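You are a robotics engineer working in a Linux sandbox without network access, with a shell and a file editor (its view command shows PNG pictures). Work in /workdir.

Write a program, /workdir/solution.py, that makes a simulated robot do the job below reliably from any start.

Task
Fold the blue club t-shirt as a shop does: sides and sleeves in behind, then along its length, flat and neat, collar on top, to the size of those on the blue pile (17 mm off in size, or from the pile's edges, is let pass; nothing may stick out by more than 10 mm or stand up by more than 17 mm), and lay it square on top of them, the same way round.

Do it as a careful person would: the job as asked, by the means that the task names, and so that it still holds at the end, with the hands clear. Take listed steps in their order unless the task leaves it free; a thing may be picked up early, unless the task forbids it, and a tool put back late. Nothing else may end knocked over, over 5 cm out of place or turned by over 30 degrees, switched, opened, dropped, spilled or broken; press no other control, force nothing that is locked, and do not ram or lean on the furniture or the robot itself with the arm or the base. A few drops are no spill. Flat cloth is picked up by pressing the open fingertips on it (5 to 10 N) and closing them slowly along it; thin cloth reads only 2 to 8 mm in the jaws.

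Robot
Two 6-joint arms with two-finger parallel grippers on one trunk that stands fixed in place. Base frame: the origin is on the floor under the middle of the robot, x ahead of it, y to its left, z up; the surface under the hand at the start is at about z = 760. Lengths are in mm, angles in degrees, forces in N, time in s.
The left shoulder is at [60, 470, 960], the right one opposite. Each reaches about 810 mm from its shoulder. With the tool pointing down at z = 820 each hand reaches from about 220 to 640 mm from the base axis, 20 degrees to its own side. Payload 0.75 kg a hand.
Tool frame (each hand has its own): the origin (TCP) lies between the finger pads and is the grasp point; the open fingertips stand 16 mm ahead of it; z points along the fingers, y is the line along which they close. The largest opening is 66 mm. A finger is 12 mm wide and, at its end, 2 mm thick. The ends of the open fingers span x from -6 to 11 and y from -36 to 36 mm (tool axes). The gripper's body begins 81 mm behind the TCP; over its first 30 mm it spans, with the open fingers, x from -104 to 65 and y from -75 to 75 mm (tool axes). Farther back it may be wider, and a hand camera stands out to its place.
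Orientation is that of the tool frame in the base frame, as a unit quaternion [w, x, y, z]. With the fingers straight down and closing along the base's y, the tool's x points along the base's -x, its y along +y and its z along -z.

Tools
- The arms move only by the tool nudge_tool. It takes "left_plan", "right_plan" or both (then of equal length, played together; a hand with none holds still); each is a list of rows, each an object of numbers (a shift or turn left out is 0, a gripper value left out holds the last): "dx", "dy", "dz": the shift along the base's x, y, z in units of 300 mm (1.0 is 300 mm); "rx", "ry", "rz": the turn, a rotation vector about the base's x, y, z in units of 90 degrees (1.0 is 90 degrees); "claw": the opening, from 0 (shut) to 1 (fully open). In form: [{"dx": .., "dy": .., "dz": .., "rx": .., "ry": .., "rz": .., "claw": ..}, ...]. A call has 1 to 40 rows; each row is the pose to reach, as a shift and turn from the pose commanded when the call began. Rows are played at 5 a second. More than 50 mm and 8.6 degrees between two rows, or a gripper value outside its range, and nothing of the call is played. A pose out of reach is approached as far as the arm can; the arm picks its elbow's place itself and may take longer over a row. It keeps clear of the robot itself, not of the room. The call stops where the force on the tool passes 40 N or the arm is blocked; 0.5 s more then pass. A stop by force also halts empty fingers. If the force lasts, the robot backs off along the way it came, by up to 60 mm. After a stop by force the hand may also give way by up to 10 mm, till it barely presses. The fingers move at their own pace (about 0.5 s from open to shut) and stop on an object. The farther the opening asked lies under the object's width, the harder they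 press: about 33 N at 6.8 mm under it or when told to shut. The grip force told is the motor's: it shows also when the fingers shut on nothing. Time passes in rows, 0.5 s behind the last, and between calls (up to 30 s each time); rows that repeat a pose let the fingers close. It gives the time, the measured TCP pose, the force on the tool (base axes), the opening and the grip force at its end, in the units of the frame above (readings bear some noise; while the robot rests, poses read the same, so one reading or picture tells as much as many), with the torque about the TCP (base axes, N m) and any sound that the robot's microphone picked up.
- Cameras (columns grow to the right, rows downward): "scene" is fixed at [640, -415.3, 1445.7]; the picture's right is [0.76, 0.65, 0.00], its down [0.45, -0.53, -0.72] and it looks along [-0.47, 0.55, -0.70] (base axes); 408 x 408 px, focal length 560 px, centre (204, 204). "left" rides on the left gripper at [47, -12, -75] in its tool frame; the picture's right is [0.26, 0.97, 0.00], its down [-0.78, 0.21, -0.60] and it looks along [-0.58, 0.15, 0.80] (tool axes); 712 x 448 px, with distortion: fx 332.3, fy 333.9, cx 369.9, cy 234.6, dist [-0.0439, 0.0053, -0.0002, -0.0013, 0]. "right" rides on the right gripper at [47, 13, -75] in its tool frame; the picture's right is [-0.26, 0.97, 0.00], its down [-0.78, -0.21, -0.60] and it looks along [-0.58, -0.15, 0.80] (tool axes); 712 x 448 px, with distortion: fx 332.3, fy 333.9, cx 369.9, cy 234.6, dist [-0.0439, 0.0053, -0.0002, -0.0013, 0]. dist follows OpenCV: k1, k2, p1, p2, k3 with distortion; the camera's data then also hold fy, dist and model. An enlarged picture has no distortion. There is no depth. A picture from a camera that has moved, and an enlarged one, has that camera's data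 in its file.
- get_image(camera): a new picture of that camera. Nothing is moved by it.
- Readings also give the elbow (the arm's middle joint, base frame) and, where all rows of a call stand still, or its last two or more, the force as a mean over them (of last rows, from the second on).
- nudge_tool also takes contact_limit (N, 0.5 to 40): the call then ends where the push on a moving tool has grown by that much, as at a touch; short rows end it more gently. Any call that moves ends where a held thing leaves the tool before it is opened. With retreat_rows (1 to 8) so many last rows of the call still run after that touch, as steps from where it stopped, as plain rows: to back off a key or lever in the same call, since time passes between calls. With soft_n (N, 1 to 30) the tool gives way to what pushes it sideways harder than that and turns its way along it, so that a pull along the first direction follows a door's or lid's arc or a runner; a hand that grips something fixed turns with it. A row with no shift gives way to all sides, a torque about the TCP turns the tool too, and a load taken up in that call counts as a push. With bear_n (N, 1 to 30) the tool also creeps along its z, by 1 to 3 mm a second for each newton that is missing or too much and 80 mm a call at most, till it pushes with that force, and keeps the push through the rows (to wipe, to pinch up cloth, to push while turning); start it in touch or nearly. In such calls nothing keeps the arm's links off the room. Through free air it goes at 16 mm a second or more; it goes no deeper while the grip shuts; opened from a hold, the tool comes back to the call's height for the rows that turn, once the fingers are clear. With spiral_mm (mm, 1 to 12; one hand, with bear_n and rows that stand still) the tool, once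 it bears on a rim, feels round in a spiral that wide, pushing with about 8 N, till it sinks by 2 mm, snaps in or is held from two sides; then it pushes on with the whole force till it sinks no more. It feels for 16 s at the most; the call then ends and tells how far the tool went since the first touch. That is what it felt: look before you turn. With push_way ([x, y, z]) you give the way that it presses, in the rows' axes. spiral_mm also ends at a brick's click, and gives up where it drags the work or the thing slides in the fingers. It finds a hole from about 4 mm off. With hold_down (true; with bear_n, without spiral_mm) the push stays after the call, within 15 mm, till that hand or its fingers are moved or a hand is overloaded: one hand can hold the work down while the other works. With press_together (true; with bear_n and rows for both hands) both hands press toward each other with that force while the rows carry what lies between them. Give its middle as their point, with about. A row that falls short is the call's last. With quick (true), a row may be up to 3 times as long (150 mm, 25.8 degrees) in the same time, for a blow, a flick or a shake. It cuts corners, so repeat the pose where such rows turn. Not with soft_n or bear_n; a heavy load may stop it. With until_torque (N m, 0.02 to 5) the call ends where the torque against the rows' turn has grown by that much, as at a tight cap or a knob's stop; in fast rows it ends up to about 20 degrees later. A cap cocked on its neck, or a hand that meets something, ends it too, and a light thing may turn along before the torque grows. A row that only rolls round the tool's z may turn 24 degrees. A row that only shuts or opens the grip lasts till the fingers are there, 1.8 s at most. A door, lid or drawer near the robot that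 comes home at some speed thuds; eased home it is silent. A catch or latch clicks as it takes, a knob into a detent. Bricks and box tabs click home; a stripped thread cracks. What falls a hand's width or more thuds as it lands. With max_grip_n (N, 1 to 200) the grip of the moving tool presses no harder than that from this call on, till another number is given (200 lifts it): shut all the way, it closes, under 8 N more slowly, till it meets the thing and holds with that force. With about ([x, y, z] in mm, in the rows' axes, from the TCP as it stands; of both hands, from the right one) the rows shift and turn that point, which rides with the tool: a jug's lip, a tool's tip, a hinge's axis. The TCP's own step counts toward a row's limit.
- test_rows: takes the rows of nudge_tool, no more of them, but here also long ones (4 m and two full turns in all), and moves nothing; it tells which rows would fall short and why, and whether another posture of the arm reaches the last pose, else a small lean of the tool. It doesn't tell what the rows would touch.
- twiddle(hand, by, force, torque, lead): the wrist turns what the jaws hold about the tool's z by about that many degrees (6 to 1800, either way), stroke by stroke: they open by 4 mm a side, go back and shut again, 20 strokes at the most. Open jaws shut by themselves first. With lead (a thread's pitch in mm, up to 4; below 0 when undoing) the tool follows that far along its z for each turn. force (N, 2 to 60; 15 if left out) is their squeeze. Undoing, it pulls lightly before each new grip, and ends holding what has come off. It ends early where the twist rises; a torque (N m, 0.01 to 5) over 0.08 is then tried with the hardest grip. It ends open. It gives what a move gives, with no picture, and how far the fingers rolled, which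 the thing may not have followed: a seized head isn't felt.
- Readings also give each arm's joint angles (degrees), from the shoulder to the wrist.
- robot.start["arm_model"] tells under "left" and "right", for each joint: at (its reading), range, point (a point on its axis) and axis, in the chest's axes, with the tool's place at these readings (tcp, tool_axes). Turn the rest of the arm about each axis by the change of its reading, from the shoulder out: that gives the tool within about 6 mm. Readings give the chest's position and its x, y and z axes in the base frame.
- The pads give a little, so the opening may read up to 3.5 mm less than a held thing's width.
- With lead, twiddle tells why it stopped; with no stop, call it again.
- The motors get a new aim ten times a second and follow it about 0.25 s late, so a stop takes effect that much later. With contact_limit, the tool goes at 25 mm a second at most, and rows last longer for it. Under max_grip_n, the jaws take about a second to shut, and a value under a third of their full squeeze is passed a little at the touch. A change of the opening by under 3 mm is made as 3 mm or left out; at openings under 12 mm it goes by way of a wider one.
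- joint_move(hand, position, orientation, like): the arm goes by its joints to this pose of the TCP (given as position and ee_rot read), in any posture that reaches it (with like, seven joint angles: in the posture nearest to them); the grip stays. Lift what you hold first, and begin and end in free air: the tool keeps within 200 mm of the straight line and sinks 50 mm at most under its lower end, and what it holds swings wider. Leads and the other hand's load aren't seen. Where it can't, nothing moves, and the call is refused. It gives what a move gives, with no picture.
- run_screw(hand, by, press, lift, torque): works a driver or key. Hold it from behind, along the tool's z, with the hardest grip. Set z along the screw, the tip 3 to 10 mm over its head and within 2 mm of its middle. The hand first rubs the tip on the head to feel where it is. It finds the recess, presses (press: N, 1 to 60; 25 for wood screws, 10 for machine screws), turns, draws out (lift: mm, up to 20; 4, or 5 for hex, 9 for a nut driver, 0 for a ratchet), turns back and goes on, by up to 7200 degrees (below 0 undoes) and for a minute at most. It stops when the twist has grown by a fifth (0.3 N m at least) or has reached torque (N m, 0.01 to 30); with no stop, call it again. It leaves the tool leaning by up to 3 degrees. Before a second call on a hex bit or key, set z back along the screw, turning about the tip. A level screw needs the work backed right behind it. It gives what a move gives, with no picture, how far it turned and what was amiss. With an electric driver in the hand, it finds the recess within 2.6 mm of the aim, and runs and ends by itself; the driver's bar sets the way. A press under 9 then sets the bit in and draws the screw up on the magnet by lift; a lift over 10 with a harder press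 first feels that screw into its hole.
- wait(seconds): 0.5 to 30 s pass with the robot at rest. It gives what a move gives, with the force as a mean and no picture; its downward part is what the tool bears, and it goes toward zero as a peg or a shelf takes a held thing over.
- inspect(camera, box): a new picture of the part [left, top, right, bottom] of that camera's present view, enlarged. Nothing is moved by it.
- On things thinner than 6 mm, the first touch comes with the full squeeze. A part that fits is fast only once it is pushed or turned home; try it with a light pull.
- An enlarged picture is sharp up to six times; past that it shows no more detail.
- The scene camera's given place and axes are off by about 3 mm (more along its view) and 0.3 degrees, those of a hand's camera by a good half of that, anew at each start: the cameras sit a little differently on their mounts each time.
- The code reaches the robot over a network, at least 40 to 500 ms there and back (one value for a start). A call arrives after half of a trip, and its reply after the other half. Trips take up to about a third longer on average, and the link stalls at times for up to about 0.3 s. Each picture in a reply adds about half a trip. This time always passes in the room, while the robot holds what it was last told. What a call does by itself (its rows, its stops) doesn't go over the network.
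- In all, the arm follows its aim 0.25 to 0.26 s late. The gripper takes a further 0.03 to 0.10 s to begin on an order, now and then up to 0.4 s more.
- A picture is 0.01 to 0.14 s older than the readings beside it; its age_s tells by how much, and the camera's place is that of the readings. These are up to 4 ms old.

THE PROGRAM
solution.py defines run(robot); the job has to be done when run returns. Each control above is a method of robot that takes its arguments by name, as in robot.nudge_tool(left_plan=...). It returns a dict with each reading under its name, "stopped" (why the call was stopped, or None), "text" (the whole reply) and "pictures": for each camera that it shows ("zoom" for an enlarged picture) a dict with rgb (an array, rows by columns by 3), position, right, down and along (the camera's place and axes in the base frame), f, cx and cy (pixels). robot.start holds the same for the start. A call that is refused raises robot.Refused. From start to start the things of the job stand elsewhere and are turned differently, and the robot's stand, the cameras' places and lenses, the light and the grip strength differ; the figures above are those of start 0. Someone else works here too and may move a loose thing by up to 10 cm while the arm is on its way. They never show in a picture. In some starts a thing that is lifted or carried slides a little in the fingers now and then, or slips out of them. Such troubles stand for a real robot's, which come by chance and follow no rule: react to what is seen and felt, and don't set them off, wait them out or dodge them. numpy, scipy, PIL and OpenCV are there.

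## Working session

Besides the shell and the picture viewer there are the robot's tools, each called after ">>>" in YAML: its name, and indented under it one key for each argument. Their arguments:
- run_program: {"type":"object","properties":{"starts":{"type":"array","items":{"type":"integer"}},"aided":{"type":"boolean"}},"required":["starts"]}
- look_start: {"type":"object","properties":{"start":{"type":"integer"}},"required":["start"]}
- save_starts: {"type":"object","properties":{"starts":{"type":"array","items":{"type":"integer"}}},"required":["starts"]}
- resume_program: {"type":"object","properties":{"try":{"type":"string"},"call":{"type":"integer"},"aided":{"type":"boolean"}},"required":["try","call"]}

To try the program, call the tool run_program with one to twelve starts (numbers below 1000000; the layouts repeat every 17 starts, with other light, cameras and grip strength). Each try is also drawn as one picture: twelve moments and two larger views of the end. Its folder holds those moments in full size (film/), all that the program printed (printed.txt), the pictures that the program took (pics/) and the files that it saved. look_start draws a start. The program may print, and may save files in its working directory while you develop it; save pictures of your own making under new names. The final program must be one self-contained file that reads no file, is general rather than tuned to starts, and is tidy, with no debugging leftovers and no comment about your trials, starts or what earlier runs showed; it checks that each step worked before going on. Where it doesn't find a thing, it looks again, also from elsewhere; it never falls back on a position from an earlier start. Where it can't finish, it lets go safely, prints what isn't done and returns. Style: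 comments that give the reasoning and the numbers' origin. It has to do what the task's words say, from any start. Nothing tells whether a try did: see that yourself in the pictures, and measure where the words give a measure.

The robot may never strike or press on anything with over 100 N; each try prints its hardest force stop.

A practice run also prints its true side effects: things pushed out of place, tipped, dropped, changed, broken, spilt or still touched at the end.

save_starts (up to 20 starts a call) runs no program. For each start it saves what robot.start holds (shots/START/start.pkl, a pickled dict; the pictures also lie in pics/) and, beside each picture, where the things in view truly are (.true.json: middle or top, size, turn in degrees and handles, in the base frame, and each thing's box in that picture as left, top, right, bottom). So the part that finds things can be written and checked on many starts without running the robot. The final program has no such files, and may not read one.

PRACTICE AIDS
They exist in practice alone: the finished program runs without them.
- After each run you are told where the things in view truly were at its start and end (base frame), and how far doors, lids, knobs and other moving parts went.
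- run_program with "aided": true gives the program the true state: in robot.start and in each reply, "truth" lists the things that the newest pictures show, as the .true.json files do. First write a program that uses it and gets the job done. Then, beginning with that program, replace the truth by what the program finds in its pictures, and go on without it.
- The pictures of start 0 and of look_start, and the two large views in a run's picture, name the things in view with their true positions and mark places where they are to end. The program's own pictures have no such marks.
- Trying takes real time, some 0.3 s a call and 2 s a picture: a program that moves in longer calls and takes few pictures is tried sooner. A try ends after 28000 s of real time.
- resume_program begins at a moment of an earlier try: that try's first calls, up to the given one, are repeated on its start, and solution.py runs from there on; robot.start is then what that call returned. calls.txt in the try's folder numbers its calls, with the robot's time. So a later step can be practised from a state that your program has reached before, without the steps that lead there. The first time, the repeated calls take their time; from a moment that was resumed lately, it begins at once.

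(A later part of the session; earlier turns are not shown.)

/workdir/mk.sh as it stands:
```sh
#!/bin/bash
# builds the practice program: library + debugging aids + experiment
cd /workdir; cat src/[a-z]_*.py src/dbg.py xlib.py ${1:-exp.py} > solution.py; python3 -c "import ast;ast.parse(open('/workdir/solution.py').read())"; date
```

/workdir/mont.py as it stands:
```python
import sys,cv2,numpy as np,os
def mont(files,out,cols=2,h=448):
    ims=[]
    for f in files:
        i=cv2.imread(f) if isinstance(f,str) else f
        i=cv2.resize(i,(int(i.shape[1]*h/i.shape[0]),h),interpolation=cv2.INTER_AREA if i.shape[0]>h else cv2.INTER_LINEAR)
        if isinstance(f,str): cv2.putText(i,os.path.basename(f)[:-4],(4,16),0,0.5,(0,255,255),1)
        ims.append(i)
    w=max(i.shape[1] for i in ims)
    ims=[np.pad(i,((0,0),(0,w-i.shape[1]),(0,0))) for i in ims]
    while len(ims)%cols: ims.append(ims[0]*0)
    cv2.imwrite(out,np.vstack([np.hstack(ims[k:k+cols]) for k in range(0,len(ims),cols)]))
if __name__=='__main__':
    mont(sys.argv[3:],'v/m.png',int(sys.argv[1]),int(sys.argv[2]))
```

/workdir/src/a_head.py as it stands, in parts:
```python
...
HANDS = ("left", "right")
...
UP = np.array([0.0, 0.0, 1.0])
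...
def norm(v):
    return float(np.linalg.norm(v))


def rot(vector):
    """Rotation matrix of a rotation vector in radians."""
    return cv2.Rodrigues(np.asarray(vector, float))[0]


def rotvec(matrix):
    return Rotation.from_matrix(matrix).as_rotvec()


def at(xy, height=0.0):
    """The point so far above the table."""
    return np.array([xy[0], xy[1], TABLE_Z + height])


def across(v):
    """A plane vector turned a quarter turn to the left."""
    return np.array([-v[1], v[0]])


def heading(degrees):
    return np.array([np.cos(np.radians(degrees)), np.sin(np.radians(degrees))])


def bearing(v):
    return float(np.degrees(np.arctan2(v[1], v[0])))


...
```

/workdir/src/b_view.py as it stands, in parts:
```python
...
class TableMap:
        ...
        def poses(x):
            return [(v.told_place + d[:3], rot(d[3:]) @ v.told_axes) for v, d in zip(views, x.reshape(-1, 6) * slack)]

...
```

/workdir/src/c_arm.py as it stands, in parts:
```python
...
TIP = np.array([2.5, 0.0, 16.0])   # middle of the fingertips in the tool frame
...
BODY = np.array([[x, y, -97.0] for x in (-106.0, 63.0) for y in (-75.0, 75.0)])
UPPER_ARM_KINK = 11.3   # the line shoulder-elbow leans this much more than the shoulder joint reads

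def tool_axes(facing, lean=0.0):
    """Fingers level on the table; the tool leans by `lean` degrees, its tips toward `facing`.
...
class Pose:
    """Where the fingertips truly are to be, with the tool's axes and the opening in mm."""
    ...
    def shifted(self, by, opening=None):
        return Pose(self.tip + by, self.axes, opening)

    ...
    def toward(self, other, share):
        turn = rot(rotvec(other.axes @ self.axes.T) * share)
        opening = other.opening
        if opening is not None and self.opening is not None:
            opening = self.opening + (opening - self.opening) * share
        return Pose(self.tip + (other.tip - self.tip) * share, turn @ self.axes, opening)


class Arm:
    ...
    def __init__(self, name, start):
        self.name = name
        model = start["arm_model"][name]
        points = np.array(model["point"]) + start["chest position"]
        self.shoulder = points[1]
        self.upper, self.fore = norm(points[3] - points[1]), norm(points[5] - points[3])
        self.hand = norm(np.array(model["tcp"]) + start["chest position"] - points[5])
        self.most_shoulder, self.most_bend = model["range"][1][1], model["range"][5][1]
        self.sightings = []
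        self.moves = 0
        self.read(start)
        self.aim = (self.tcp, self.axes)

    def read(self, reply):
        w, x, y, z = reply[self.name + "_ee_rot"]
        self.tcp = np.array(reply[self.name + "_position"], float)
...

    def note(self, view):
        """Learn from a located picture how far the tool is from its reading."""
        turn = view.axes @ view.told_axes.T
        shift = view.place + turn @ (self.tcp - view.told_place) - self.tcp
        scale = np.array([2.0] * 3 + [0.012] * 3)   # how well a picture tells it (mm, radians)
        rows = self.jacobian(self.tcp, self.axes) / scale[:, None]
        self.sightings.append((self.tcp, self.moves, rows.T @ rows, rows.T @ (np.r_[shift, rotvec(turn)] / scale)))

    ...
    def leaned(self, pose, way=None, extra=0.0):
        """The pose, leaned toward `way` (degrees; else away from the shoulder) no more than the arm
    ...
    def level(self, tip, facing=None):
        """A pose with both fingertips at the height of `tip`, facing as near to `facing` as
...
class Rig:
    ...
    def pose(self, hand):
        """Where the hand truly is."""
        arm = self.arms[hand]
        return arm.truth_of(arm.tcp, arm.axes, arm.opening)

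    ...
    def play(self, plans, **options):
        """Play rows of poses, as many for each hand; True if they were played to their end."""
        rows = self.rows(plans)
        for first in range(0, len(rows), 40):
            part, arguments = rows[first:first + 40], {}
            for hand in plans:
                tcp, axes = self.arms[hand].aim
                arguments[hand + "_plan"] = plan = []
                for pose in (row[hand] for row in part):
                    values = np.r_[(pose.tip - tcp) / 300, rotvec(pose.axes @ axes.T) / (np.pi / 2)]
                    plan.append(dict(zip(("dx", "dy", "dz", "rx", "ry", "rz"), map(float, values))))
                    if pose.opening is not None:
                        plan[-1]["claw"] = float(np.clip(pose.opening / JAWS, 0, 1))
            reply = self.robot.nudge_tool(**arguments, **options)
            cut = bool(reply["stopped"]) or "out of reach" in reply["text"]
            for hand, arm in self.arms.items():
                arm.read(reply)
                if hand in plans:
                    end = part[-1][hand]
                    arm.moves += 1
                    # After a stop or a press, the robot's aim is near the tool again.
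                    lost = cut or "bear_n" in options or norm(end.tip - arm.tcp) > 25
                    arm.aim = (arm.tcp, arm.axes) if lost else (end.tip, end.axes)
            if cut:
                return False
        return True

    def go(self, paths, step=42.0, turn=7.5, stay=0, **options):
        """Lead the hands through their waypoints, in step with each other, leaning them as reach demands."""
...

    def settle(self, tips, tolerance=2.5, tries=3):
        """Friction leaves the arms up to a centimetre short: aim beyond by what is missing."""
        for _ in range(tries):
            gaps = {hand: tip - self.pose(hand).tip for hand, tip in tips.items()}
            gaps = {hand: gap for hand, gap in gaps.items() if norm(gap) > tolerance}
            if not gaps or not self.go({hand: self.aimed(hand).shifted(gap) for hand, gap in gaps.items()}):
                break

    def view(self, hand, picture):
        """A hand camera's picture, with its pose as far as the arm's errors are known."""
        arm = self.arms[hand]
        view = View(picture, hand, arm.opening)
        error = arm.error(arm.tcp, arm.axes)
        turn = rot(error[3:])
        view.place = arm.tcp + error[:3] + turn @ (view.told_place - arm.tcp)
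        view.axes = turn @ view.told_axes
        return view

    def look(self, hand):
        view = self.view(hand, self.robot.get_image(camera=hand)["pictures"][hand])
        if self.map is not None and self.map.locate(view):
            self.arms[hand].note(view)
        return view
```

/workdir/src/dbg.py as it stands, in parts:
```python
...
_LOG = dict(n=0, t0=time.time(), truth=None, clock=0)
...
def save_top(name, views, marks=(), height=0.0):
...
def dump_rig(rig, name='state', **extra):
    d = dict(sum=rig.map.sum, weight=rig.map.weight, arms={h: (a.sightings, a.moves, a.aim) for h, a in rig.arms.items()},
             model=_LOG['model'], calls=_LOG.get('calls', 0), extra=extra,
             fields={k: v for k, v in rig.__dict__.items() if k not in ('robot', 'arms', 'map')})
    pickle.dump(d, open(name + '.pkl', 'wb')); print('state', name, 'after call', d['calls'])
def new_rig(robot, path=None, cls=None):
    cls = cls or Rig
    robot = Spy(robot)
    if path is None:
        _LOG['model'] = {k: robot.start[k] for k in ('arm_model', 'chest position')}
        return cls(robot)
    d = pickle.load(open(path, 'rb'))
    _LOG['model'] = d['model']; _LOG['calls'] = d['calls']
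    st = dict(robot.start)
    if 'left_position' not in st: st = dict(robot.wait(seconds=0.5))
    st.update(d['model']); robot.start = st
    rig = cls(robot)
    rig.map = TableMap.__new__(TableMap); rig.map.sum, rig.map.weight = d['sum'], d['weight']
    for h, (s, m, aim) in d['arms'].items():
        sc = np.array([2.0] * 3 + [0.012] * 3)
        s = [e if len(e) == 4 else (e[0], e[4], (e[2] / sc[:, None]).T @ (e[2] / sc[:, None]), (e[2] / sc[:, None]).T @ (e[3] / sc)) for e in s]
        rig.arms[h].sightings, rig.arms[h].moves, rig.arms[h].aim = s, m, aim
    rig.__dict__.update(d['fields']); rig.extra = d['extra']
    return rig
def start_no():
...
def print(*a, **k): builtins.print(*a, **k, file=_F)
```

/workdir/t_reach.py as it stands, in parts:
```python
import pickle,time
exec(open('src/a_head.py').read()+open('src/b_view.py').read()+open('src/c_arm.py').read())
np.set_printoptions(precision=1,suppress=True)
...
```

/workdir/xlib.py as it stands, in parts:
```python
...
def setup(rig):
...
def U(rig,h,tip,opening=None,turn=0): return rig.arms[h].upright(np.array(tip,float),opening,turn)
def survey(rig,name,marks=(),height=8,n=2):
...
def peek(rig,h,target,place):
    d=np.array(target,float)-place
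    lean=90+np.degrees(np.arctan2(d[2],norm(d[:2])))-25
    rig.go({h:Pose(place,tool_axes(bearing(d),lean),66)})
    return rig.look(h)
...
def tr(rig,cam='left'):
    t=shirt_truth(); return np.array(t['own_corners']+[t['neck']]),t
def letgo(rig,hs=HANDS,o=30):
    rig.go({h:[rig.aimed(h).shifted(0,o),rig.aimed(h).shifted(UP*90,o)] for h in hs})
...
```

```bash
cd /workdir; python3 - <<'EOF'
s=open('src/c_arm.py').read()
s=s.replace('''UPPER_ARM_KINK =''','''# Friction holds the three big joints still while their aim is within this much of them.
PLAY = np.radians([0.33, 0.8, 0.8])
UPPER_ARM_KINK =''')
s=s.replace('''        self.aim = (self.tcp, self.axes)

    def read''','''        self.aim = (self.tcp, self.axes)
        self.lag = self.strain = np.zeros(3)

    def read''')
s=s.replace('''    def note(self, view):''','''    def aimed_at(self, aim):
        """Keep the robot's new aim (None: it is at the tool again), and where in its play each joint rests."""
        self.moves += 1
        self.aim = aim or (self.tcp, self.axes)
        gap = np.r_[self.aim[0] - self.tcp, rotvec(self.aim[1] @ self.axes.T)]
        lag = np.linalg.lstsq(self.jacobian(self.tcp, self.axes), gap, rcond=None)[0][:3]
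        self.strain = np.clip(self.strain + lag - self.lag, -PLAY, PLAY) if aim else np.zeros(3)
        self.lag = lag

    def push_for(self, shift):
        """The change of aim (shift, turn) that truly moves the fingertips by `shift`, play included."""
        jacobian = self.jacobian(self.tcp, self.axes)[:, :3]
        levers = jacobian[:3] + np.cross(jacobian[3:].T, self.axes @ TIP).T
        turns = np.linalg.solve(levers.T @ levers + 30.0 ** 2 * np.eye(3), levers.T @ shift)
        moving = np.abs(turns) * np.linalg.norm(levers, axis=0) > 0.7
        turns = (turns + PLAY * np.sign(turns) - self.strain) * moving
        return levers @ turns, rot(jacobian[3:] @ turns)

    def note(self, view):''')
s=s.replace('''                    arm.moves += 1
                    # After a stop or a press, the robot's aim is near the tool again.
                    lost = cut or "bear_n" in options or norm(end.tip - arm.tcp) > 25
                    arm.aim = (arm.tcp, arm.axes) if lost else (end.tip, end.axes)
''','''                    lost = cut or "bear_n" in options or norm(end.tip - arm.tcp) > 35
                    arm.aimed_at(None if lost else (end.tip, end.axes))
''')
i=s.index('    def settle('); j=s.index('    def view(')
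s=s[:i]+'''    def settle(self, tips, tolerance=2.5, tries=2):
        """Friction leaves the arms up to a centimetre short: move on by what is missing."""
        for _ in range(tries):
            plans = {}
            for hand, tip in tips.items():
                gap, aimed = tip - self.pose(hand).tip, self.aimed(hand)
                if norm(gap) > tolerance:
                    shift, turn = self.arms[hand].push_for(gap)
                    goal = Pose(aimed.tip + shift, turn @ aimed.axes)
                    plans[hand] = [aimed.toward(goal, share) for share in (0.6, 1.0)]
            if not plans or not self.play(plans):
                break

'''+s[j:]
open('src/c_arm.py','w').write(s)
s=open('src/dbg.py').read()
s=s.replace("rig.arms[h].aim = s, m, aim\n","rig.arms[h].aim = s, m, aim\n        rig.arms[h].aimed_at(aim); rig.arms[h].strain = np.zeros(3)\n")
open('src/dbg.py','w').write(s)
EOF
cat >> xlib.py <<'EOF'
def pinch3(rig,poses,opening=44,hover=55,low=2,pics=True):
    rig.go({h:P.shifted(UP*hover,66) for h,P in poses.items()})
    for h in poses: rig.look(h)
    rig.go({h:P.shifted(UP*(low+26),opening) for h,P in poses.items()})
    rig.settle({h:P.tip+UP*(low+20) for h,P in poses.items()},2,1)
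    print('over',{h:rig.pose(h).tip-P.tip for h,P in poses.items()})
    rig.settle({h:P.tip+UP*low for h,P in poses.items()},2,1)
    print('low',{h:rig.pose(h).tip-P.tip for h,P in poses.items()})
    if pics: [rig.robot.get_image(camera=h) for h in poses]
    rig.play({h:[rig.aimed(h).shifted(0,0)] for h in poses})
    if pics: [rig.robot.get_image(camera=h) for h in poses]
    print('shut',{h:(rig.pose(h).tip-P.tip,rig.arms[h].opening) for h,P in poses.items()})
def leanp(rig,h,tip,facing,lean): 
    return rig.arms[h].leaned(Pose(tip,tool_axes(facing,lean)),facing)[0]
EOF
cat > exp.py <<'EOF'
def run(robot):
    rig=new_rig(robot,'/workdir/runs/014_start12/fold2.pkl')
    L,R=rig.arms['left'],rig.arms['right']
    def two(yl,z,xl=356,xr=508): return {'left':leanp(rig,'left',at((xl,yl),z),-58,28),'right':leanp(rig,'right',at((xr,yl+2),z),50,30)}
    rig.go({'left':U(rig,'left',[340,170,950]),'right':U(rig,'right',[480,-100,950])})
    pinch3(rig,two(56,0),opening=56,low=3)
    way=[two(y,z) for y,z in ((58,40),(70,110),(90,190))]
    rig.go({h:[w[h] for w in way] for h in HANDS},step=25); print(tr(rig)); dump_rig(rig,'hemup')
    yc=tr(rig)[0][4][1]; ye=yc+229-165+3; print('collar',yc,'end',ye)
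    way=[two(90+(ye-90)*s,z) for s,z in ((0.1,175),(0.35,145),(0.65,105),(0.88,65),(1,40))]
    rig.go({h:[w[h] for w in way] for h in HANDS},step=25)
    rig.settle({h:way[-1][h].tip for h in HANDS}); print({h:rig.pose(h).tip-way[-1][h].tip for h in HANDS})
    letgo(rig); survey(rig,'fold3',n=1,height=20); dump_rig(rig,'fold3')
    K,t=tr(rig); y=np.mean(sorted(c[1] for c in t['corners'])[2:])
    rig.go({'right':U(rig,'right',[330,-430,1050])})
    pinch3(rig,{'left':L.level(at((432,y-12)),0)},opening=56,low=6)
    if L.opening<0.5: return
    P=rig.pose('left'); f=bearing(-P.axes[:,0]); p=P.tip
    rig.go({'left':[Pose(p+d,tool_axes(f)) for d in ([0,-10,60],[0,-45,140],[0,-70,210],[0,-40,280])]},step=25)
    rig.robot.get_image(camera='scene'); print(tr(rig))
    c=np.array([488,257.]); u=heading(18)
    rig.go({'left':[Pose(at((500,80),330),tool_axes(f-40)),Pose(at(c+u*115,300),tool_axes(f-72))]},step=25,stay=3)
    peek(rig,'right',at(c+u*115,180),np.array([380,-100,1000.])); print(tr(rig)); dump_rig(rig,'hang')
    rig.go({'left':[Pose(at(c+u*s,z),tool_axes(f-72)) for s,z in ((112,262),(60,240),(-20,185),(-75,125),(-102,80))]},step=20)
    rig.look('right')
    letgo(rig,['left']); print(tr(rig))
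    views=[]
    for tip,fa in (([420,300,1060],-10),([520,260,1060],0)):
        rig.go({'left':Pose(tip,tool_axes(fa,-6),66)}); views.append(rig.look('left'))
    save_top('end',views,height=60); print(tr(rig)); rig.look('right'); dump_rig(rig,'end')
EOF
./mk.sh
```

```text
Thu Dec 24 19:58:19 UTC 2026
```

>>> resume_program:
  try: "014_start12"
  call: 167
  aided: true

```text
start 12: the program ran to its end; ended at 406 s after 42 calls; force stops 0; side effects: none; picture: runs/016_start12/film.png
truly, at the start (base frame, mm): blue club t-shirt middle [456.0, -50.0, 782.0], its own corners (two of the hem, then the upper outer ends) [[507.0, -28.0, 763.0], [451.0, -55.0, 762.0], [425.0, 13.0, 761.0], [495.0, -166.0, 762.0]], the middle of its top edge [409.0, -83.0, 762.0], 22% lying open; folded club t-shirt middle [488.0, 257.0, 791.0], turned -72.0 degrees; folded club t-shirt middle [497.0, 267.0, 770.0], turned -74.0 degrees
truly, at the end (base frame, mm): blue club t-shirt middle [485.0, 269.0, 828.0], its own corners (two of the hem, then the upper outer ends) [[505.0, 279.0, 803.0], [528.0, 333.0, 803.0], [561.0, 271.0, 812.0], [510.0, 273.0, 814.0]], the middle of its top edge [561.0, 310.0, 803.0], 25% lying open; folded club t-shirt middle [488.0, 257.0, 791.0], turned -72.0 degrees; folded club t-shirt middle [497.0, 267.0, 770.0], turned -74.0 degrees
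```

```bash
cd /workdir; R=runs/016_start12; grep -v '^   #\|^       \[\|^(array' $R/log.txt | cut -c1-330; grep -o "'centre.*top_z': [0-9.]*" $R/log.txt; grep -i 'reach\|stop' $R/log.txt | cut -c1-300; python3 mont.py 2 480 $R/fold3.png $R/end.png  $R/film/09* $R/film/11*; ls $R/pics/*.png $R/film | xargs -n1 basename | tr '\n' ' '
```

```text
over {'left': array([-2.2,  6.2, 17.5]), 'right': array([ 1. , -0.4, 20.9])}
low {'left': array([-0.4,  0.9,  3.4]), 'right': array([3.1, 4.5, 8.7])}
shut {'left': (array([ 1.4, -2. ,  4.6]), 3.1), 'right': (array([0.7, 7.7, 8.4]), 3.8)}
state hemup after call 180
collar -245.0 end -178.0
{'left': array([ 0.6, -2.3,  1.2]), 'right': array([1.3, 0.3, 6.8])}
fold3 {'name': 'blue club t-shirt', 'centre': [411.0, -136.0, 773.0], 'corners': [[305.0, -221.0, 767.0], [507.0, -214.0, 789.0], [502.0, -54.0, 769.0], [311.0, -43.0, 777.0]], 'top_z': 815.0, 'own_corners': [[493.0, -186.0, 803.0], [384.0, -243.0, 766.0], [443.0, -170.0, 769.0], [403.0, -147.0, 781.0]], 'lies_open': 0.28, 'neck
state fold3 after call 187
over {'left': array([-4.4, -3.4, 27.3])}
low {'left': array([-2.4, -5. , 14.1])}
shut {'left': (array([-2.6, -3.2,  8.4]), 5.5)}
state hang after call 201
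state end after call 209
'centre': [412.0, -64.0, 818.0], 'corners': [[302.0, -218.0, 775.0], [473.0, -239.0, 766.0], [523.0, 88.0, 915.0], [347.0, 99.0, 970.0]], 'top_z': 983.0
'centre': [411.0, -136.0, 773.0], 'corners': [[305.0, -221.0, 767.0], [507.0, -214.0, 789.0], [502.0, -54.0, 769.0], [311.0, -43.0, 777.0]], 'top_z': 815.0
'centre': [425.0, -111.0, 933.0], 'corners': [[355.0, -158.0, 819.0], [450.0, -188.0, 866.0], [490.0, -76.0, 1022.0], [377.0, -39.0, 988.0]], 'top_z': 1060.0
'centre': [602.0, 301.0, 965.0], 'corners': [[524.0, 281.0, 908.0], [575.0, 229.0, 901.0], [664.0, 281.0, 940.0], [616.0, 382.0, 1032.0]], 'top_z': 1094.0
'centre': [485.0, 269.0, 828.0], 'corners': [[394.0, 316.0, 812.0], [403.0, 173.0, 829.0], [611.0, 237.0, 818.0], [574.0, 353.0, 812.0]], 'top_z': 872.0
'centre': [485.0, 269.0, 828.0], 'corners': [[394.0, 316.0, 812.0], [403.0, 173.0, 829.0], [611.0, 237.0, 818.0], [574.0, 353.0, 812.0]], 'top_z': 872.0
210_right.png 214_left.png 215_right.png 219_left.png 220_right.png 222_left.png 223_right.png 231_left.png 232_right.png 235_left.png 240_left.png 242_left.png 244_scene.png 247_right.png 249_right.png 253_left.png 255_left.png 256_right.png film: 00_291s.png 01_309s.png 02_309s.png 03_328s.png 04_348s.png 05_348s.png 06_367s.png 07_367s.png 08_380s.png 09_401s.png 10_401s.png 11_406s.png 
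```

View /workdir/v/m.png

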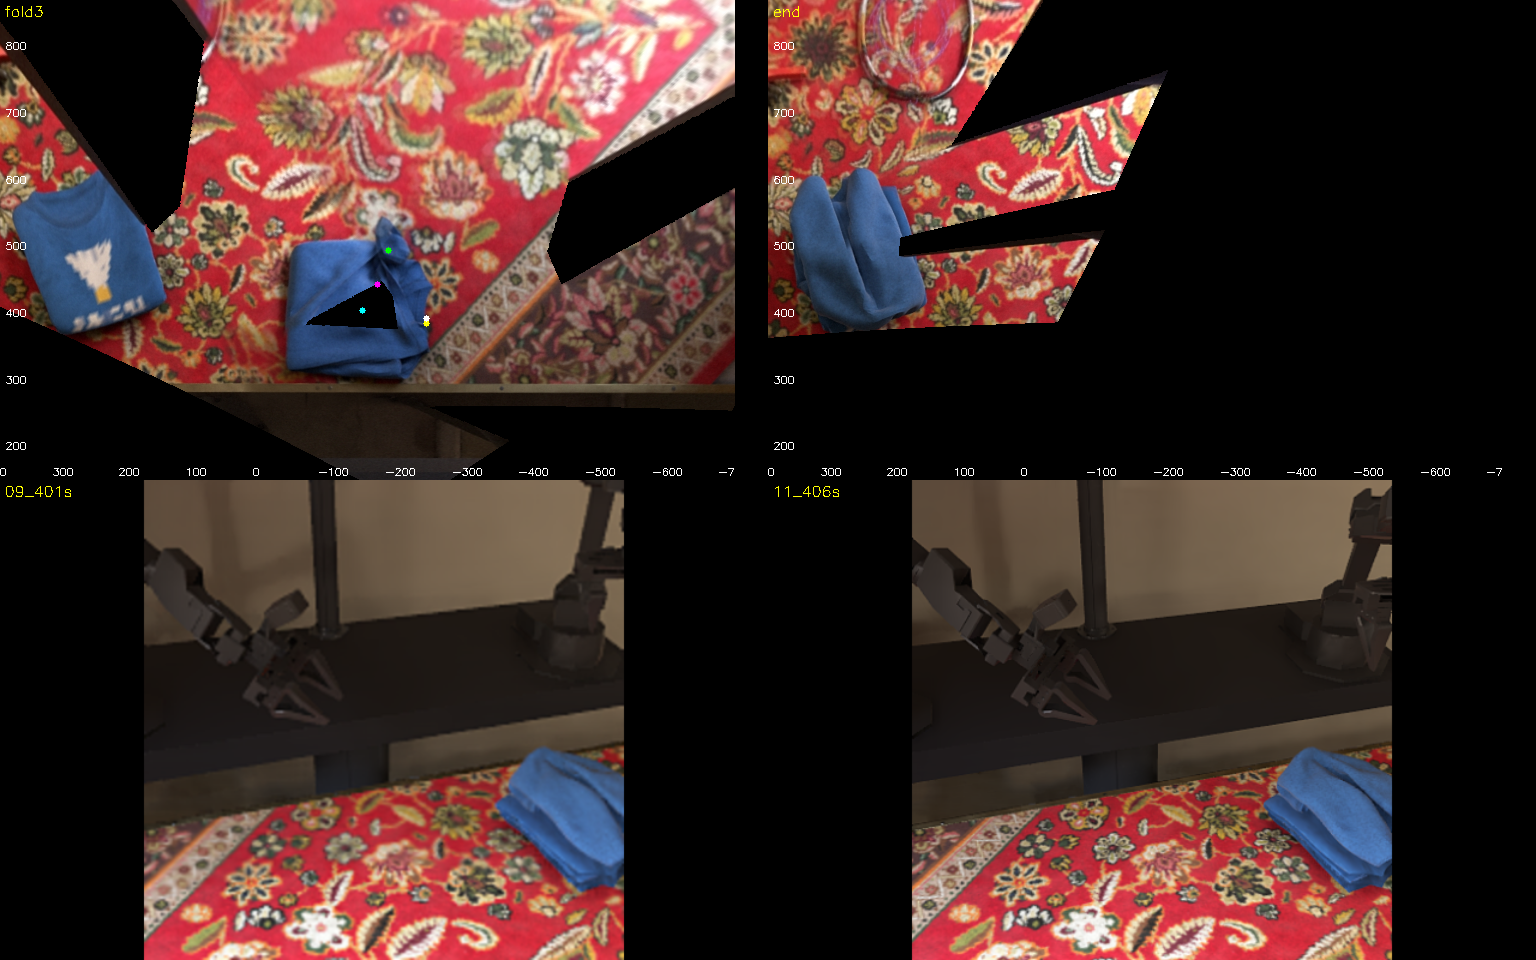

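```bash
cd /workdir; R=runs/016_start12; python3 mont.py 3 330 $R/film/04* $R/film/06* $R/film/08* $R/pics/247_right.png $R/pics/249_right.png $R/pics/256_right.png $R/pics/232_right.png $R/pics/253_left.png $R/pics/242_left.png
```

```text
(no output)
```

View /workdir/v/m.png

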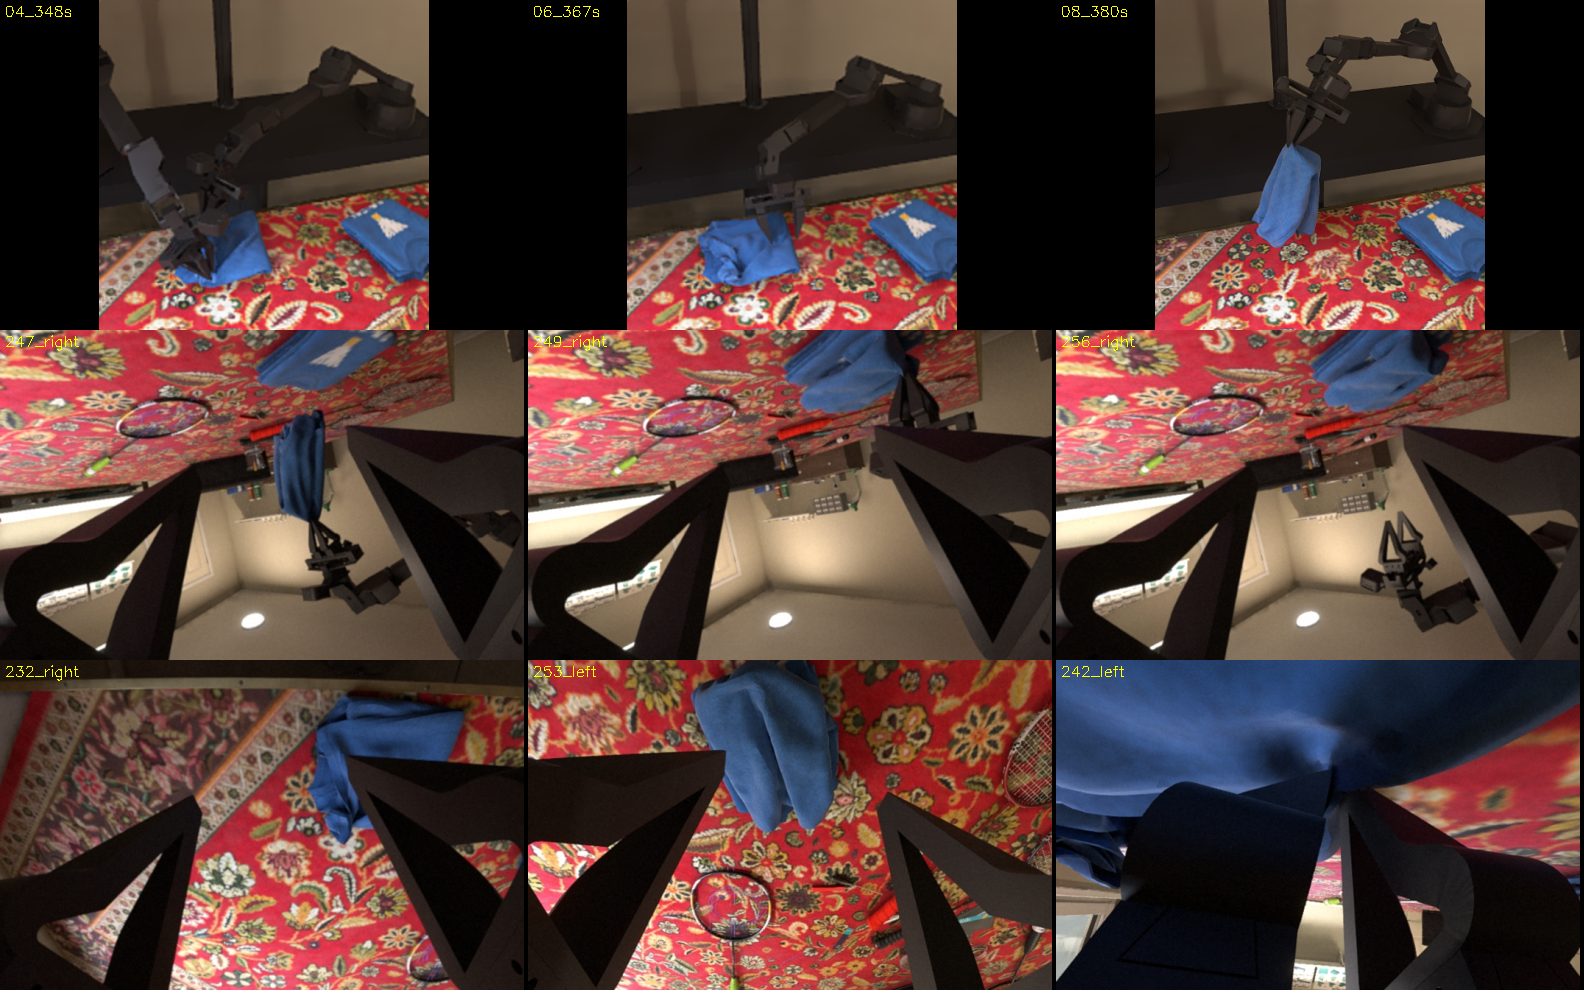

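```bash
cd /workdir
ls shots/0 shots/0/pics; python3 - <<'EOF'
import json,glob,numpy as np
for s in range(17):
    T={}
    for f in glob.glob(f'shots/{s}/**/*.true.json',recursive=True):
        d=json.load(open(f)); d=d if isinstance(d,list) else d.get('things',d)
        for t in d: T[t['name']+str(np.round(t.get('centre',t.get('top',[0,0,0]))[2]))]=t
    if s==0: print([t for k,t in T.items() if 'folded' in k])
    print(s,' | '.join(f"{t['name'][:14]} {np.int32(t.get('centre',t.get('top')))[:2]} {t.get('yaw',t.get('turn',''))}" for k,t in sorted(T.items()) if 'shirt' in k or 'racket' in k))
EOF
```

```text
shots/0:
pics
start.pkl

shots/0/pics:
000_left.json
000_left.png
000_left.true.json
000_right.json
000_right.png
000_right.true.json
000_scene.json
000_scene.png
000_scene.true.json
[{'name': 'folded club t-shirt', 'centre': [572.0, 216.0, 791.0], 'size': [189.0, 229.0, 21.0], 'yaw': -89.0, 'tilt': 0, 'foot_top_z': [781.0, 802.0], 'box': [329, 214, 479, 354]}, {'name': 'folded club t-shirt', 'centre': [582.0, 219.0, 770.0], 'size': [189.0, 229.0, 21.0], 'yaw': -92.0, 'tilt': 0, 'foot_top_z': [758.0, 782.0], 'box': [368, 209, 467, 233]}]
0 blue club t-sh [469   9]  | folded club t- [582 219] -92.0 | folded club t- [572 216] -89.0
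1 blue club t-sh [395  77]  | folded club t- [451 366] -64.0 | folded club t- [445 362] -61.0
2 blue club t-sh [405 153]  | folded club t- [513 422] -68.0 | folded club t- [506 416] -65.0
3 blue club t-sh [435 150]  | folded club t- [462 417] -94.0 | folded club t- [452 416] -92.0
4 blue club t-sh [406  44]  | folded club t- [473 297] -120.0 | folded club t- [464 293] -117.0
5 blue club t-sh [409 146]  | folded club t- [504 459] -89.0 | folded club t- [492 453] -86.0
6 blue club t-sh [382 -31]  | folded club t- [437 360] -95.0 | folded club t- [427 360] -92.0
7 blue club t-sh [ 445 -115]  | folded club t- [485 191] -106.0 | folded club t- [476 192] -103.0
8 blue club t-sh [ 418 -125]  | folded club t- [527 274] -76.0 | folded club t- [517 263] -73.0
9 blue club t-sh [441 -71]  | folded club t- [483 314] -116.0 | folded club t- [474 309] -114.0
10 blue club t-sh [447  16]  | folded club t- [513 248] -98.0 | folded club t- [503 250] -95.0
11 blue club t-sh [362 -17]  | folded club t- [494 369] -78.0 | folded club t- [484 356] -76.0
12 blue club t-sh [456 -50]  | folded club t- [497 267] -74.0 | folded club t- [488 257] -72.0
13 blue club t-sh [498  87]  | folded club t- [601 364] -67.0 | folded club t- [594 359] -64.0
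14 blue club t-sh [490 -12]  | folded club t- [587 223] -109.0 | folded club t- [577 222] -107.0
15 blue club t-sh [ 538 -133]  | folded club t- [576 251] -98.0 | folded club t- [566 253] -95.0
16 blue club t-sh [414  24]  | folded club t- [541 242] -119.0 | folded club t- [532 238] -116.0
```

```bash
cd /workdir; cat >> xlib.py <<'EOF'
def pile_truth():
    T=sorted([t for t in _LOG['truth'] if t['name'].startswith('folded')],key=lambda t:-t['centre'][2])
    return [(np.array(t['centre'][:2]),t['yaw']+90,t['tilt'],t['centre'][2]) for t in T]
EOF
cat > exp.py <<'EOF'
def run(robot):
    rig=new_rig(robot); setup(rig); L=rig.arms['left']
    def see():
        p=rig.pose('left').tip
        c=pile_truth()[0][0] if pile_truth() else np.array([480,330])
        rig.go({'left':[U(rig,'left',[p[0],p[1],max(p[2],900)],66),Pose(at(c+[20,0],280),tool_axes(-10,-6),66)]}); rig.look('left'); T=pile_truth(); print('pile',T); return T[0]
    c,a,_,_=see()
    for side,dist,steer,lean in ((1,100,0,0),(-1,100,0,15),(1,90,-20,10),(-1,90,20,15)):
        u=heading(a); v=across(u)*side; f=bearing(-v)
        def P(c,a,gap,h): return L.leaned(Pose(at(c+across(heading(a))*side*(95+gap),h),tool_axes(a-90*side,lean),66))[0]
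        rig.go({'left':[P(c,a,35,110),P(c,a,35,12)]}); rig.settle({'left':P(c,a,35,10).tip})
        path=[P(c,a,6,10)]; cc=c.copy(); aa=a
        for k in range(10):
            aa+=steer/10; cc=cc-across(heading(aa))*side*dist/10; path.append(P(cc,aa,6,10))
        rig.go({'left':path},step=10); rig.robot.get_image(camera='left'); print('wanted',cc,aa,'hand off',rig.pose('left').tip-path[-1].tip)
        rig.go({'left':[P(cc,aa,30,12),P(cc,aa,35,110)]})
        c,a,_,_=see()
EOF
./mk.sh
```

```text
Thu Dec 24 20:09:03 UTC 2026
```

>>> run_program:
  starts: [6,9,11]
  aided: true

```text
start 6: the program ran to its end; ended at 87 s after 40 calls; force stops 0; side effects: none; picture: runs/017_start6/film.png
truly, at the start (base frame, mm): blue club t-shirt middle [382.0, -31.0, 782.0], its own corners (two of the hem, then the upper outer ends) [[434.0, -14.0, 763.0], [377.0, -36.0, 762.0], [358.0, 35.0, 761.0], [410.0, -150.0, 762.0]], the middle of its top edge [332.0, -59.0, 762.0], 22% lying open; folded club t-shirt middle [427.0, 360.0, 791.0], turned -92.0 degrees; folded club t-shirt middle [437.0, 360.0, 770.0], turned -95.0 degrees
truly, at the end (base frame, mm): blue club t-shirt middle [382.0, -31.0, 782.0], its own corners (two of the hem, then the upper outer ends) [[434.0, -14.0, 763.0], [377.0, -36.0, 762.0], [358.0, 35.0, 761.0], [410.0, -150.0, 762.0]], the middle of its top edge [332.0, -59.0, 762.0], 22% lying open; folded club t-shirt middle [436.0, 356.0, 791.0], turned -97.0 degrees; folded club t-shirt middle [451.0, 346.0, 770.0], turned -98.0 degrees; stringing awl middle [746.0, 517.0, 766.0], turned 70.0 degrees; string hook middle [753.0, 453.0, 765.0], turned 96.0 degrees
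truly, parts that move: pliers handle turns from 0 (shut) to 32 (open) degrees: -0 at the start, -0 to -0 on the way, -0 at the end

start 9: the program ran to its end; ended at 83 s after 39 calls; force stops 0; side effects: none; picture: runs/017_start9/film.png
truly, at the start (base frame, mm): blue club t-shirt middle [441.0, -71.0, 782.0], its own corners (two of the hem, then the upper outer ends) [[494.0, -59.0, 763.0], [435.0, -76.0, 762.0], [422.0, -4.0, 761.0], [459.0, -193.0, 762.0]], the middle of its top edge [388.0, -96.0, 762.0], 22% lying open; folded club t-shirt middle [474.0, 309.0, 791.0], turned -114.0 degrees; folded club t-shirt middle [483.0, 314.0, 770.0], turned -116.0 degrees
truly, at the end (base frame, mm): blue club t-shirt middle [441.0, -71.0, 782.0], its own corners (two of the hem, then the upper outer ends) [[494.0, -59.0, 763.0], [435.0, -76.0, 762.0], [422.0, -4.0, 761.0], [459.0, -193.0, 762.0]], the middle of its top edge [388.0, -96.0, 762.0], 22% lying open; folded club t-shirt middle [475.0, 301.0, 791.0], turned -122.0 degrees; folded club t-shirt middle [481.0, 295.0, 770.0], turned -122.0 degrees; stringing awl middle [796.0, 467.0, 766.0], turned 70.0 degrees; string hook middle [803.0, 403.0, 765.0], turned 96.0 degrees
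truly, parts that move: pliers handle turns from 0 (shut) to 32 (open) degrees: -0 at the start, -0 to -0 on the way, -0 at the end

start 11: the program ran to its end; ended at 99 s after 39 calls; force stops 0; side effects: none; picture: runs/017_start11/film.png
truly, at the start (base frame, mm): blue club t-shirt middle [362.0, -17.0, 782.0], its own corners (two of the hem, then the upper outer ends) [[413.0, 4.0, 763.0], [357.0, -22.0, 762.0], [332.0, 47.0, 761.0], [400.0, -134.0, 762.0]], the middle of its top edge [314.0, -50.0, 762.0], 22% lying open; folded club t-shirt middle [484.0, 356.0, 791.0], turned -76.0 degrees; folded club t-shirt middle [494.0, 369.0, 770.0], turned -78.0 degrees
truly, at the end (base frame, mm): blue club t-shirt middle [362.0, -17.0, 782.0], its own corners (two of the hem, then the upper outer ends) [[413.0, 4.0, 763.0], [357.0, -22.0, 762.0], [332.0, 47.0, 761.0], [400.0, -134.0, 762.0]], the middle of its top edge [314.0, -50.0, 762.0], 22% lying open; folded club t-shirt middle [484.0, 360.0, 791.0], turned -78.0 degrees; folded club t-shirt middle [501.0, 366.0, 770.0], turned -79.0 degrees; stringing awl middle [746.0, 517.0, 766.0], turned 70.0 degrees; string hook middle [753.0, 453.0, 765.0], turned 96.0 degrees
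truly, parts that move: pliers handle turns from 0 (shut) to 32 (open) degrees: -0 at the start, -0 to -0 on the way, -0 at the end
```

```bash
cd /workdir; for R in runs/017*; do echo $R; grep -v '^   #' $R/log.txt | cut -c1-330;  grep -i 'reach\|stop' $R/log.txt | cut -c1-300; done; sed -n 1,40p runs/017_start6/log.txt | cut -c1-150
cat > exp.py <<'EOF'
def run(robot):
    rig=new_rig(robot,'/workdir/runs/016_start12/fold3.pkl')
    L,R=rig.arms['left'],rig.arms['right']
    rig.go({'left':U(rig,'left',[310,100,950]),'right':U(rig,'right',[480,-150,950])})
    pinch3(rig,{'left':leanp(rig,'left',at((326,-54)),-62,28),'right':leanp(rig,'right',at((488,-64)),44,30)},opening=56,low=4)
    D=norm(rig.pose('left').tip-rig.pose('right').tip)
    def two(m,ang,z,lean=25):
        m=np.array(m,float); P={'left':at(m+heading(ang)*D/2,z),'right':at(m-heading(ang)*D/2,z)}
        return {h:leanp(rig,h,p,bearing(p-rig.arms[h].shoulder),lean) for h,p in P.items()}
    def go(*ws,**kw): W=[two(*w) for w in ws]; rig.go({h:[w[h] for w in W] for h in HANDS},**kw)
    go(((407,-66),177,60),((407,-100),177,140),((410,-120),177,215),((420,-90),170,280),step=25)
    rig.robot.get_image(camera='scene'); print(tr(rig))
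    go(((500,-50),135,290),((600,-20),90,270),stay=3,step=25)
    rig.robot.get_image(camera='scene'); print(tr(rig)); dump_rig(rig,'hang')
    go(((600,-20),90,215),((570,-20),90,195),((500,-20),90,145),((430,-20),90,80),((385,-20),90,32),step=20)
    for h in HANDS: rig.look(h)
    letgo(rig); survey(rig,'flip',n=2,height=20); dump_rig(rig,'flip')
EOF
./mk.sh
```

```text
runs/017_start11
pile [(array([484., 356.]), 14.0, 0, 791.0), (array([494., 369.]), 12.0, 0, 770.0)]
wanted [508.2 259. ] 14.0 hand off [-4.   9.   2.2]
pile [(array([508., 268.]), 13.0, 0, 791.0), (array([518., 283.]), 12.0, 0, 770.0)]
wanted [485.5 365.4] 13.0 hand off [ -8.  -10.6  -3.5]
pile [(array([482., 358.]), 14.0, 0, 791.0), (array([496., 361.]), 14.0, 0, 770.0)]
wanted [486.7 268.6] -6.0 hand off [-6.2  5.1  2.3]
pile [(array([491., 277.]), -8.0, 0, 791.0), (array([504., 271.]), -8.0, 0, 770.0)]
wanted [486.3 366.4] 12.0 hand off [-7.8 -8.7 -5.3]
pile [(array([484., 360.]), 12.0, 0, 791.0), (array([501., 366.]), 11.0, 0, 770.0)]
runs/017_start6
pile [(array([427., 360.]), -2.0, 0, 791.0), (array([437., 360.]), -5.0, 0, 770.0)]
wanted [423.5 260.1] -2.0 hand off [-6.   7.7  4. ]
pile [(array([419., 265.]), -4.0, 0, 791.0), (array([431., 267.]), -6.0, 0, 770.0)]
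wanted [426.  364.8] -4.0 hand off [-6.1 -1.  -3.7]
pile [(array([427., 360.]), -4.0, 0, 791.0), (array([438., 353.]), -4.0, 0, 770.0)]
wanted [403.8 273.5] -24.0 hand off [-4.8  4.6  2.4]
pile [(array([409., 277.]), -27.0, 0, 791.0), (array([420., 278.]), -27.0, 0, 770.0)]
wanted [433.7 363.1] -7.0 hand off [-6.9 -1.6  1.5]
pile [(array([436., 356.]), -7.0, 0, 791.0), (array([451., 346.]), -8.0, 0, 770.0)]
runs/017_start9
pile [(array([474., 309.]), -24.0, 0, 791.0), (array([483., 314.]), -26.0, 0, 770.0)]
wanted [433.3 217.6] -24.0 hand off [ 0.9 10.3 -0.8]
pile [(array([432., 224.]), -28.0, 0, 791.0), (array([444., 230.]), -29.0, 0, 770.0)]
wanted [478.9 312.3] -28.0 hand off [-6.3 -1.8 -4.5]
pile [(array([480., 305.]), -28.0, 0, 791.0), (array([486., 303.]), -28.0, 0, 770.0)]
wanted [423.6 235.4] -48.0 hand off [-3.   4.  -2.5]
pile [(array([423., 240.]), -52.0, 0, 791.0), (array([428., 234.]), -51.0, 0, 770.0)]
wanted [481.7 307.6] -32.0 hand off [-7.  -6.   5.2]
pile [(array([475., 301.]), -32.0, 0, 791.0), (array([481., 295.]), -32.0, 0, 770.0)]
   #1 t=1.5 real=1 n=4  l:[332.5, 225.5, 1122.3] w=66.0 F=[-0.8, -0.3, -5.2] r:[332.9, -228.9, 1123.1] w=66.0 F=[3.3, 2.6, -1.0] 
   #4 t=3.6 real=1 n=3  l:[416.8, 161.5, 1124.4] w=66.0 F=[-9.1, 7.2, -7.7] r:[415.8, -163.1, 1125.5] w=66.0 F=[-8.8, -7.2, -6.2] 
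   #7 t=16.6 real=4 n=9  l:[454.0, 361.9, 1049.8] w=66.0 F=[12.6, -2.6, 4.4] 
pile [(array([427., 360.]), -2.0, 0, 791.0), (array([437., 360.]), -5.0, 0, 770.0)]
   #9 t=21.0 real=3 n=14  l:[428.7, 488.3, 795.4] w=66.0 F=[2.2, -0.6, 2.7] 
   #10 t=22.1 real=1 n=2  l:[436.2, 491.8, 784.8] w=66.0 F=[-8.3, -2.7, 1.1] 
   #11 t=23.2 real=1 n=2  l:[432.1, 491.5, 784.3] w=66.0 F=[8.2, 2.3, -4.2] 
   #12 t=26.8 real=4 n=14  l:[420.5, 368.8, 788.2] w=66.0 F=[-7.6, 3.9, 2.1] 
wanted [423.5 260.1] -2.0 hand off [-6.   7.7  4. ]
   #14 t=28.7 real=1 n=4  l:[420.5, 387.2, 877.2] w=66.0 F=[-0.4, 0.1, -4.6] 
   #15 t=32.8 real=2 n=16  l:[440.4, 270.7, 1053.2] w=66.0 F=[-10.8, 5.8, -4.7] 
pile [(array([419., 265.]), -4.0, 0, 791.0), (array([431., 267.]), -6.0, 0, 770.0)]
   #17 t=37.8 real=2 n=17  l:[412.1, 137.8, 793.4] w=66.0 F=[2.3, -1.2, 1.8] 
   #18 t=39.0 real=1 n=2  l:[409.7, 137.8, 779.2] w=66.0 F=[-10.9, 13.5, 8.0] 
   #19 t=40.1 real=1 n=2  l:[410.2, 132.7, 780.0] w=66.0 F=[-4.0, 6.7, -1.2] 
   #20 t=45.9 real=6 n=25  l:[412.8, 264.2, 780.5] w=66.0 F=[7.1, -7.0, -4.3] 
wanted [426.  364.8] -4.0 hand off [-6.1 -1.  -3.7]
   #22 t=47.8 real=1 n=4  l:[413.7, 240.7, 877.8] w=66.0 F=[-0.6, 0.5, -4.5] 
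   #23 t=52.8 real=2 n=21  l:[453.0, 360.0, 1055.9] w=66.0 F=[-9.1, 2.2, -4.0] 
pile [(array([427., 360.]), -4.0, 0, 791.0), (array([438., 353.]), -4.0, 0, 770.0)]
   #25 t=57.5 real=2 n=15  l:[434.7, 489.4, 792.6] w=66.0 F=[2.3, -0.9, 3.1] 
   #26 t=58.7 real=1 n=2  l:[439.2, 495.0, 784.5] w=66.0 F=[-7.4, -2.3, 3.3] 
   #27 t=59.8 real=1 n=2  l:[436.2, 494.4, 784.6] w=66.0 F=[8.4, 2.5, -3.9] 
   #28 t=63.4 real=3 n=14  l:[440.6, 372.6, 786.9] w=66.0 F=[-8.0, 2.4, 2.9] 
wanted [403.8 273.5] -24.0 hand off [-4.8  4.6  2.4]
   #30 t=65.3 real=1 n=4  l:[450.4, 390.2, 875.7] w=66.0 F=[-0.9, 0.0, -3.7] 
   #31 t=69.9 real=2 n=19  l:[433.9, 277.1, 1055.2] w=66.0 F=[-9.9, 6.8, -4.8] 
pile [(array([409., 277.]), -27.0, 0, 791.0), (array([420., 278.]), -27.0, 0, 770.0)]
   #33 t=74.4 real=2 n=14  l:[352.8, 161.1, 792.9] w=66.0 F=[3.0, -0.7, 3.6] 
   #34 t=75.6 real=1 n=2  l:[350.0, 158.5, 785.6] w=66.0 F=[-5.1, 8.0, 2.4] 
   #35 t=76.7 real=1 n=2  l:[345.0, 165.1, 780.0] w=66.0 F=[1.4, -3.5, 2.1] 
   #36 t=80.1 real=3 n=13  l:[414.7, 262.3, 785.5] w=66.0 F=[-6.4, 4.0, 0.7] 
wanted [433.7 363.1] -7.0 hand off [-6.9 -1.6  1.5]
   #38 t=82.0 real=1 n=4  l:[415.7, 240.6, 873.3] w=66.0 F=[-0.6, 1.8, -4.7] 
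   #39 t=87.0 real=2 n=21  l:[460.2, 356.6, 1055.3] w=66.0 F=[-11.0, 2.8, -4.7] 
pile [(array([436., 356.]), -7.0, 0, 791.0), (array([451., 346.]), -8.0, 0, 770.0)]
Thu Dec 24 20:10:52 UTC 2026
```

>>> resume_program:
  try: "016_start12"
  call: 187
  aided: true

```text
start 12: the program ran to its end; ended at 406 s after 26 calls; force stops 0; side effects: none; picture: runs/018_start12/film.png
truly, at the start (base frame, mm): blue club t-shirt middle [456.0, -50.0, 782.0], its own corners (two of the hem, then the upper outer ends) [[507.0, -28.0, 763.0], [451.0, -55.0, 762.0], [425.0, 13.0, 761.0], [495.0, -166.0, 762.0]], the middle of its top edge [409.0, -83.0, 762.0], 22% lying open; folded club t-shirt middle [488.0, 257.0, 791.0], turned -72.0 degrees; folded club t-shirt middle [497.0, 267.0, 770.0], turned -74.0 degrees
truly, at the end (base frame, mm): blue club t-shirt middle [401.0, -47.0, 778.0], its own corners (two of the hem, then the upper outer ends) [[475.0, -149.0, 762.0], [469.0, 53.0, 766.0], [457.0, -68.0, 766.0], [396.0, -48.0, 770.0]], the middle of its top edge [517.0, -37.0, 771.0], 28% lying open; folded club t-shirt middle [488.0, 257.0, 791.0], turned -72.0 degrees; folded club t-shirt middle [497.0, 267.0, 770.0], turned -74.0 degrees
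```

```bash
cd /workdir; R=runs/018_start12; grep -v '^   #\|^       \[\|^(array' $R/log.txt | cut -c1-330; grep -o "'centre.*top_z': [0-9.]*" $R/log.txt; grep -i 'reach\|stop' $R/log.txt | cut -c1-300; python3 mont.py 3 400 $R/flip.png $R/film/06* $R/film/07* $R/film/08* $R/film/09* $R/film/11*; ls $R/pics/*.png $R/film | xargs -n1 basename | tr '\n' ' '
```

```text
over {'left': array([-1.2,  3. , 20.1]), 'right': array([ 0.3, -1.3, 23.3])}
low {'left': array([-0.6,  0.3,  6.1]), 'right': array([2. , 2.9, 9.1])}
shut {'left': (array([ 0.9, -1.7,  6.8]), 8.6), 'right': (array([-4.2, 11.5,  9.3]), 7.4)}
state hang after call 203
flip {'name': 'blue club t-shirt', 'centre': [401.0, -47.0, 778.0], 'corners': [[329.0, 38.0, 793.0], [354.0, -147.0, 789.0], [499.0, -132.0, 781.0], [494.0, 59.0, 776.0]], 'top_z': 825.0, 'own_corners': [[475.0, -149.0, 762.0], [469.0, 53.0, 766.0], [457.0, -68.0, 766.0], [396.0, -48.0, 770.0]], 'lies_open': 0.28, 'neck': [517.
state flip after call 213
'centre': [422.0, -123.0, 973.0], 'corners': [[332.0, -163.0, 884.0], [522.0, -204.0, 922.0], [514.0, -101.0, 1022.0], [339.0, -68.0, 1046.0]], 'top_z': 1062.0
'centre': [574.0, -43.0, 967.0], 'corners': [[509.0, 42.0, 893.0], [534.0, -152.0, 894.0], [602.0, -121.0, 884.0], [599.0, 47.0, 1019.0]], 'top_z': 1064.0
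'centre': [401.0, -47.0, 778.0], 'corners': [[329.0, 38.0, 793.0], [354.0, -147.0, 789.0], [499.0, -132.0, 781.0], [494.0, 59.0, 776.0]], 'top_z': 825.0
233_right.png 236_left.png 238_right.png 242_left.png 243_right.png 245_left.png 246_right.png 249_scene.png 251_scene.png 253_left.png 254_right.png 257_left.png 258_right.png 260_left.png 261_right.png film: 00_324s.png 01_344s.png 02_344s.png 03_362s.png 04_362s.png 05_382s.png 06_382s.png 07_382s.png 08_382s.png 09_387s.png 10_387s.png 11_406s.png 
```

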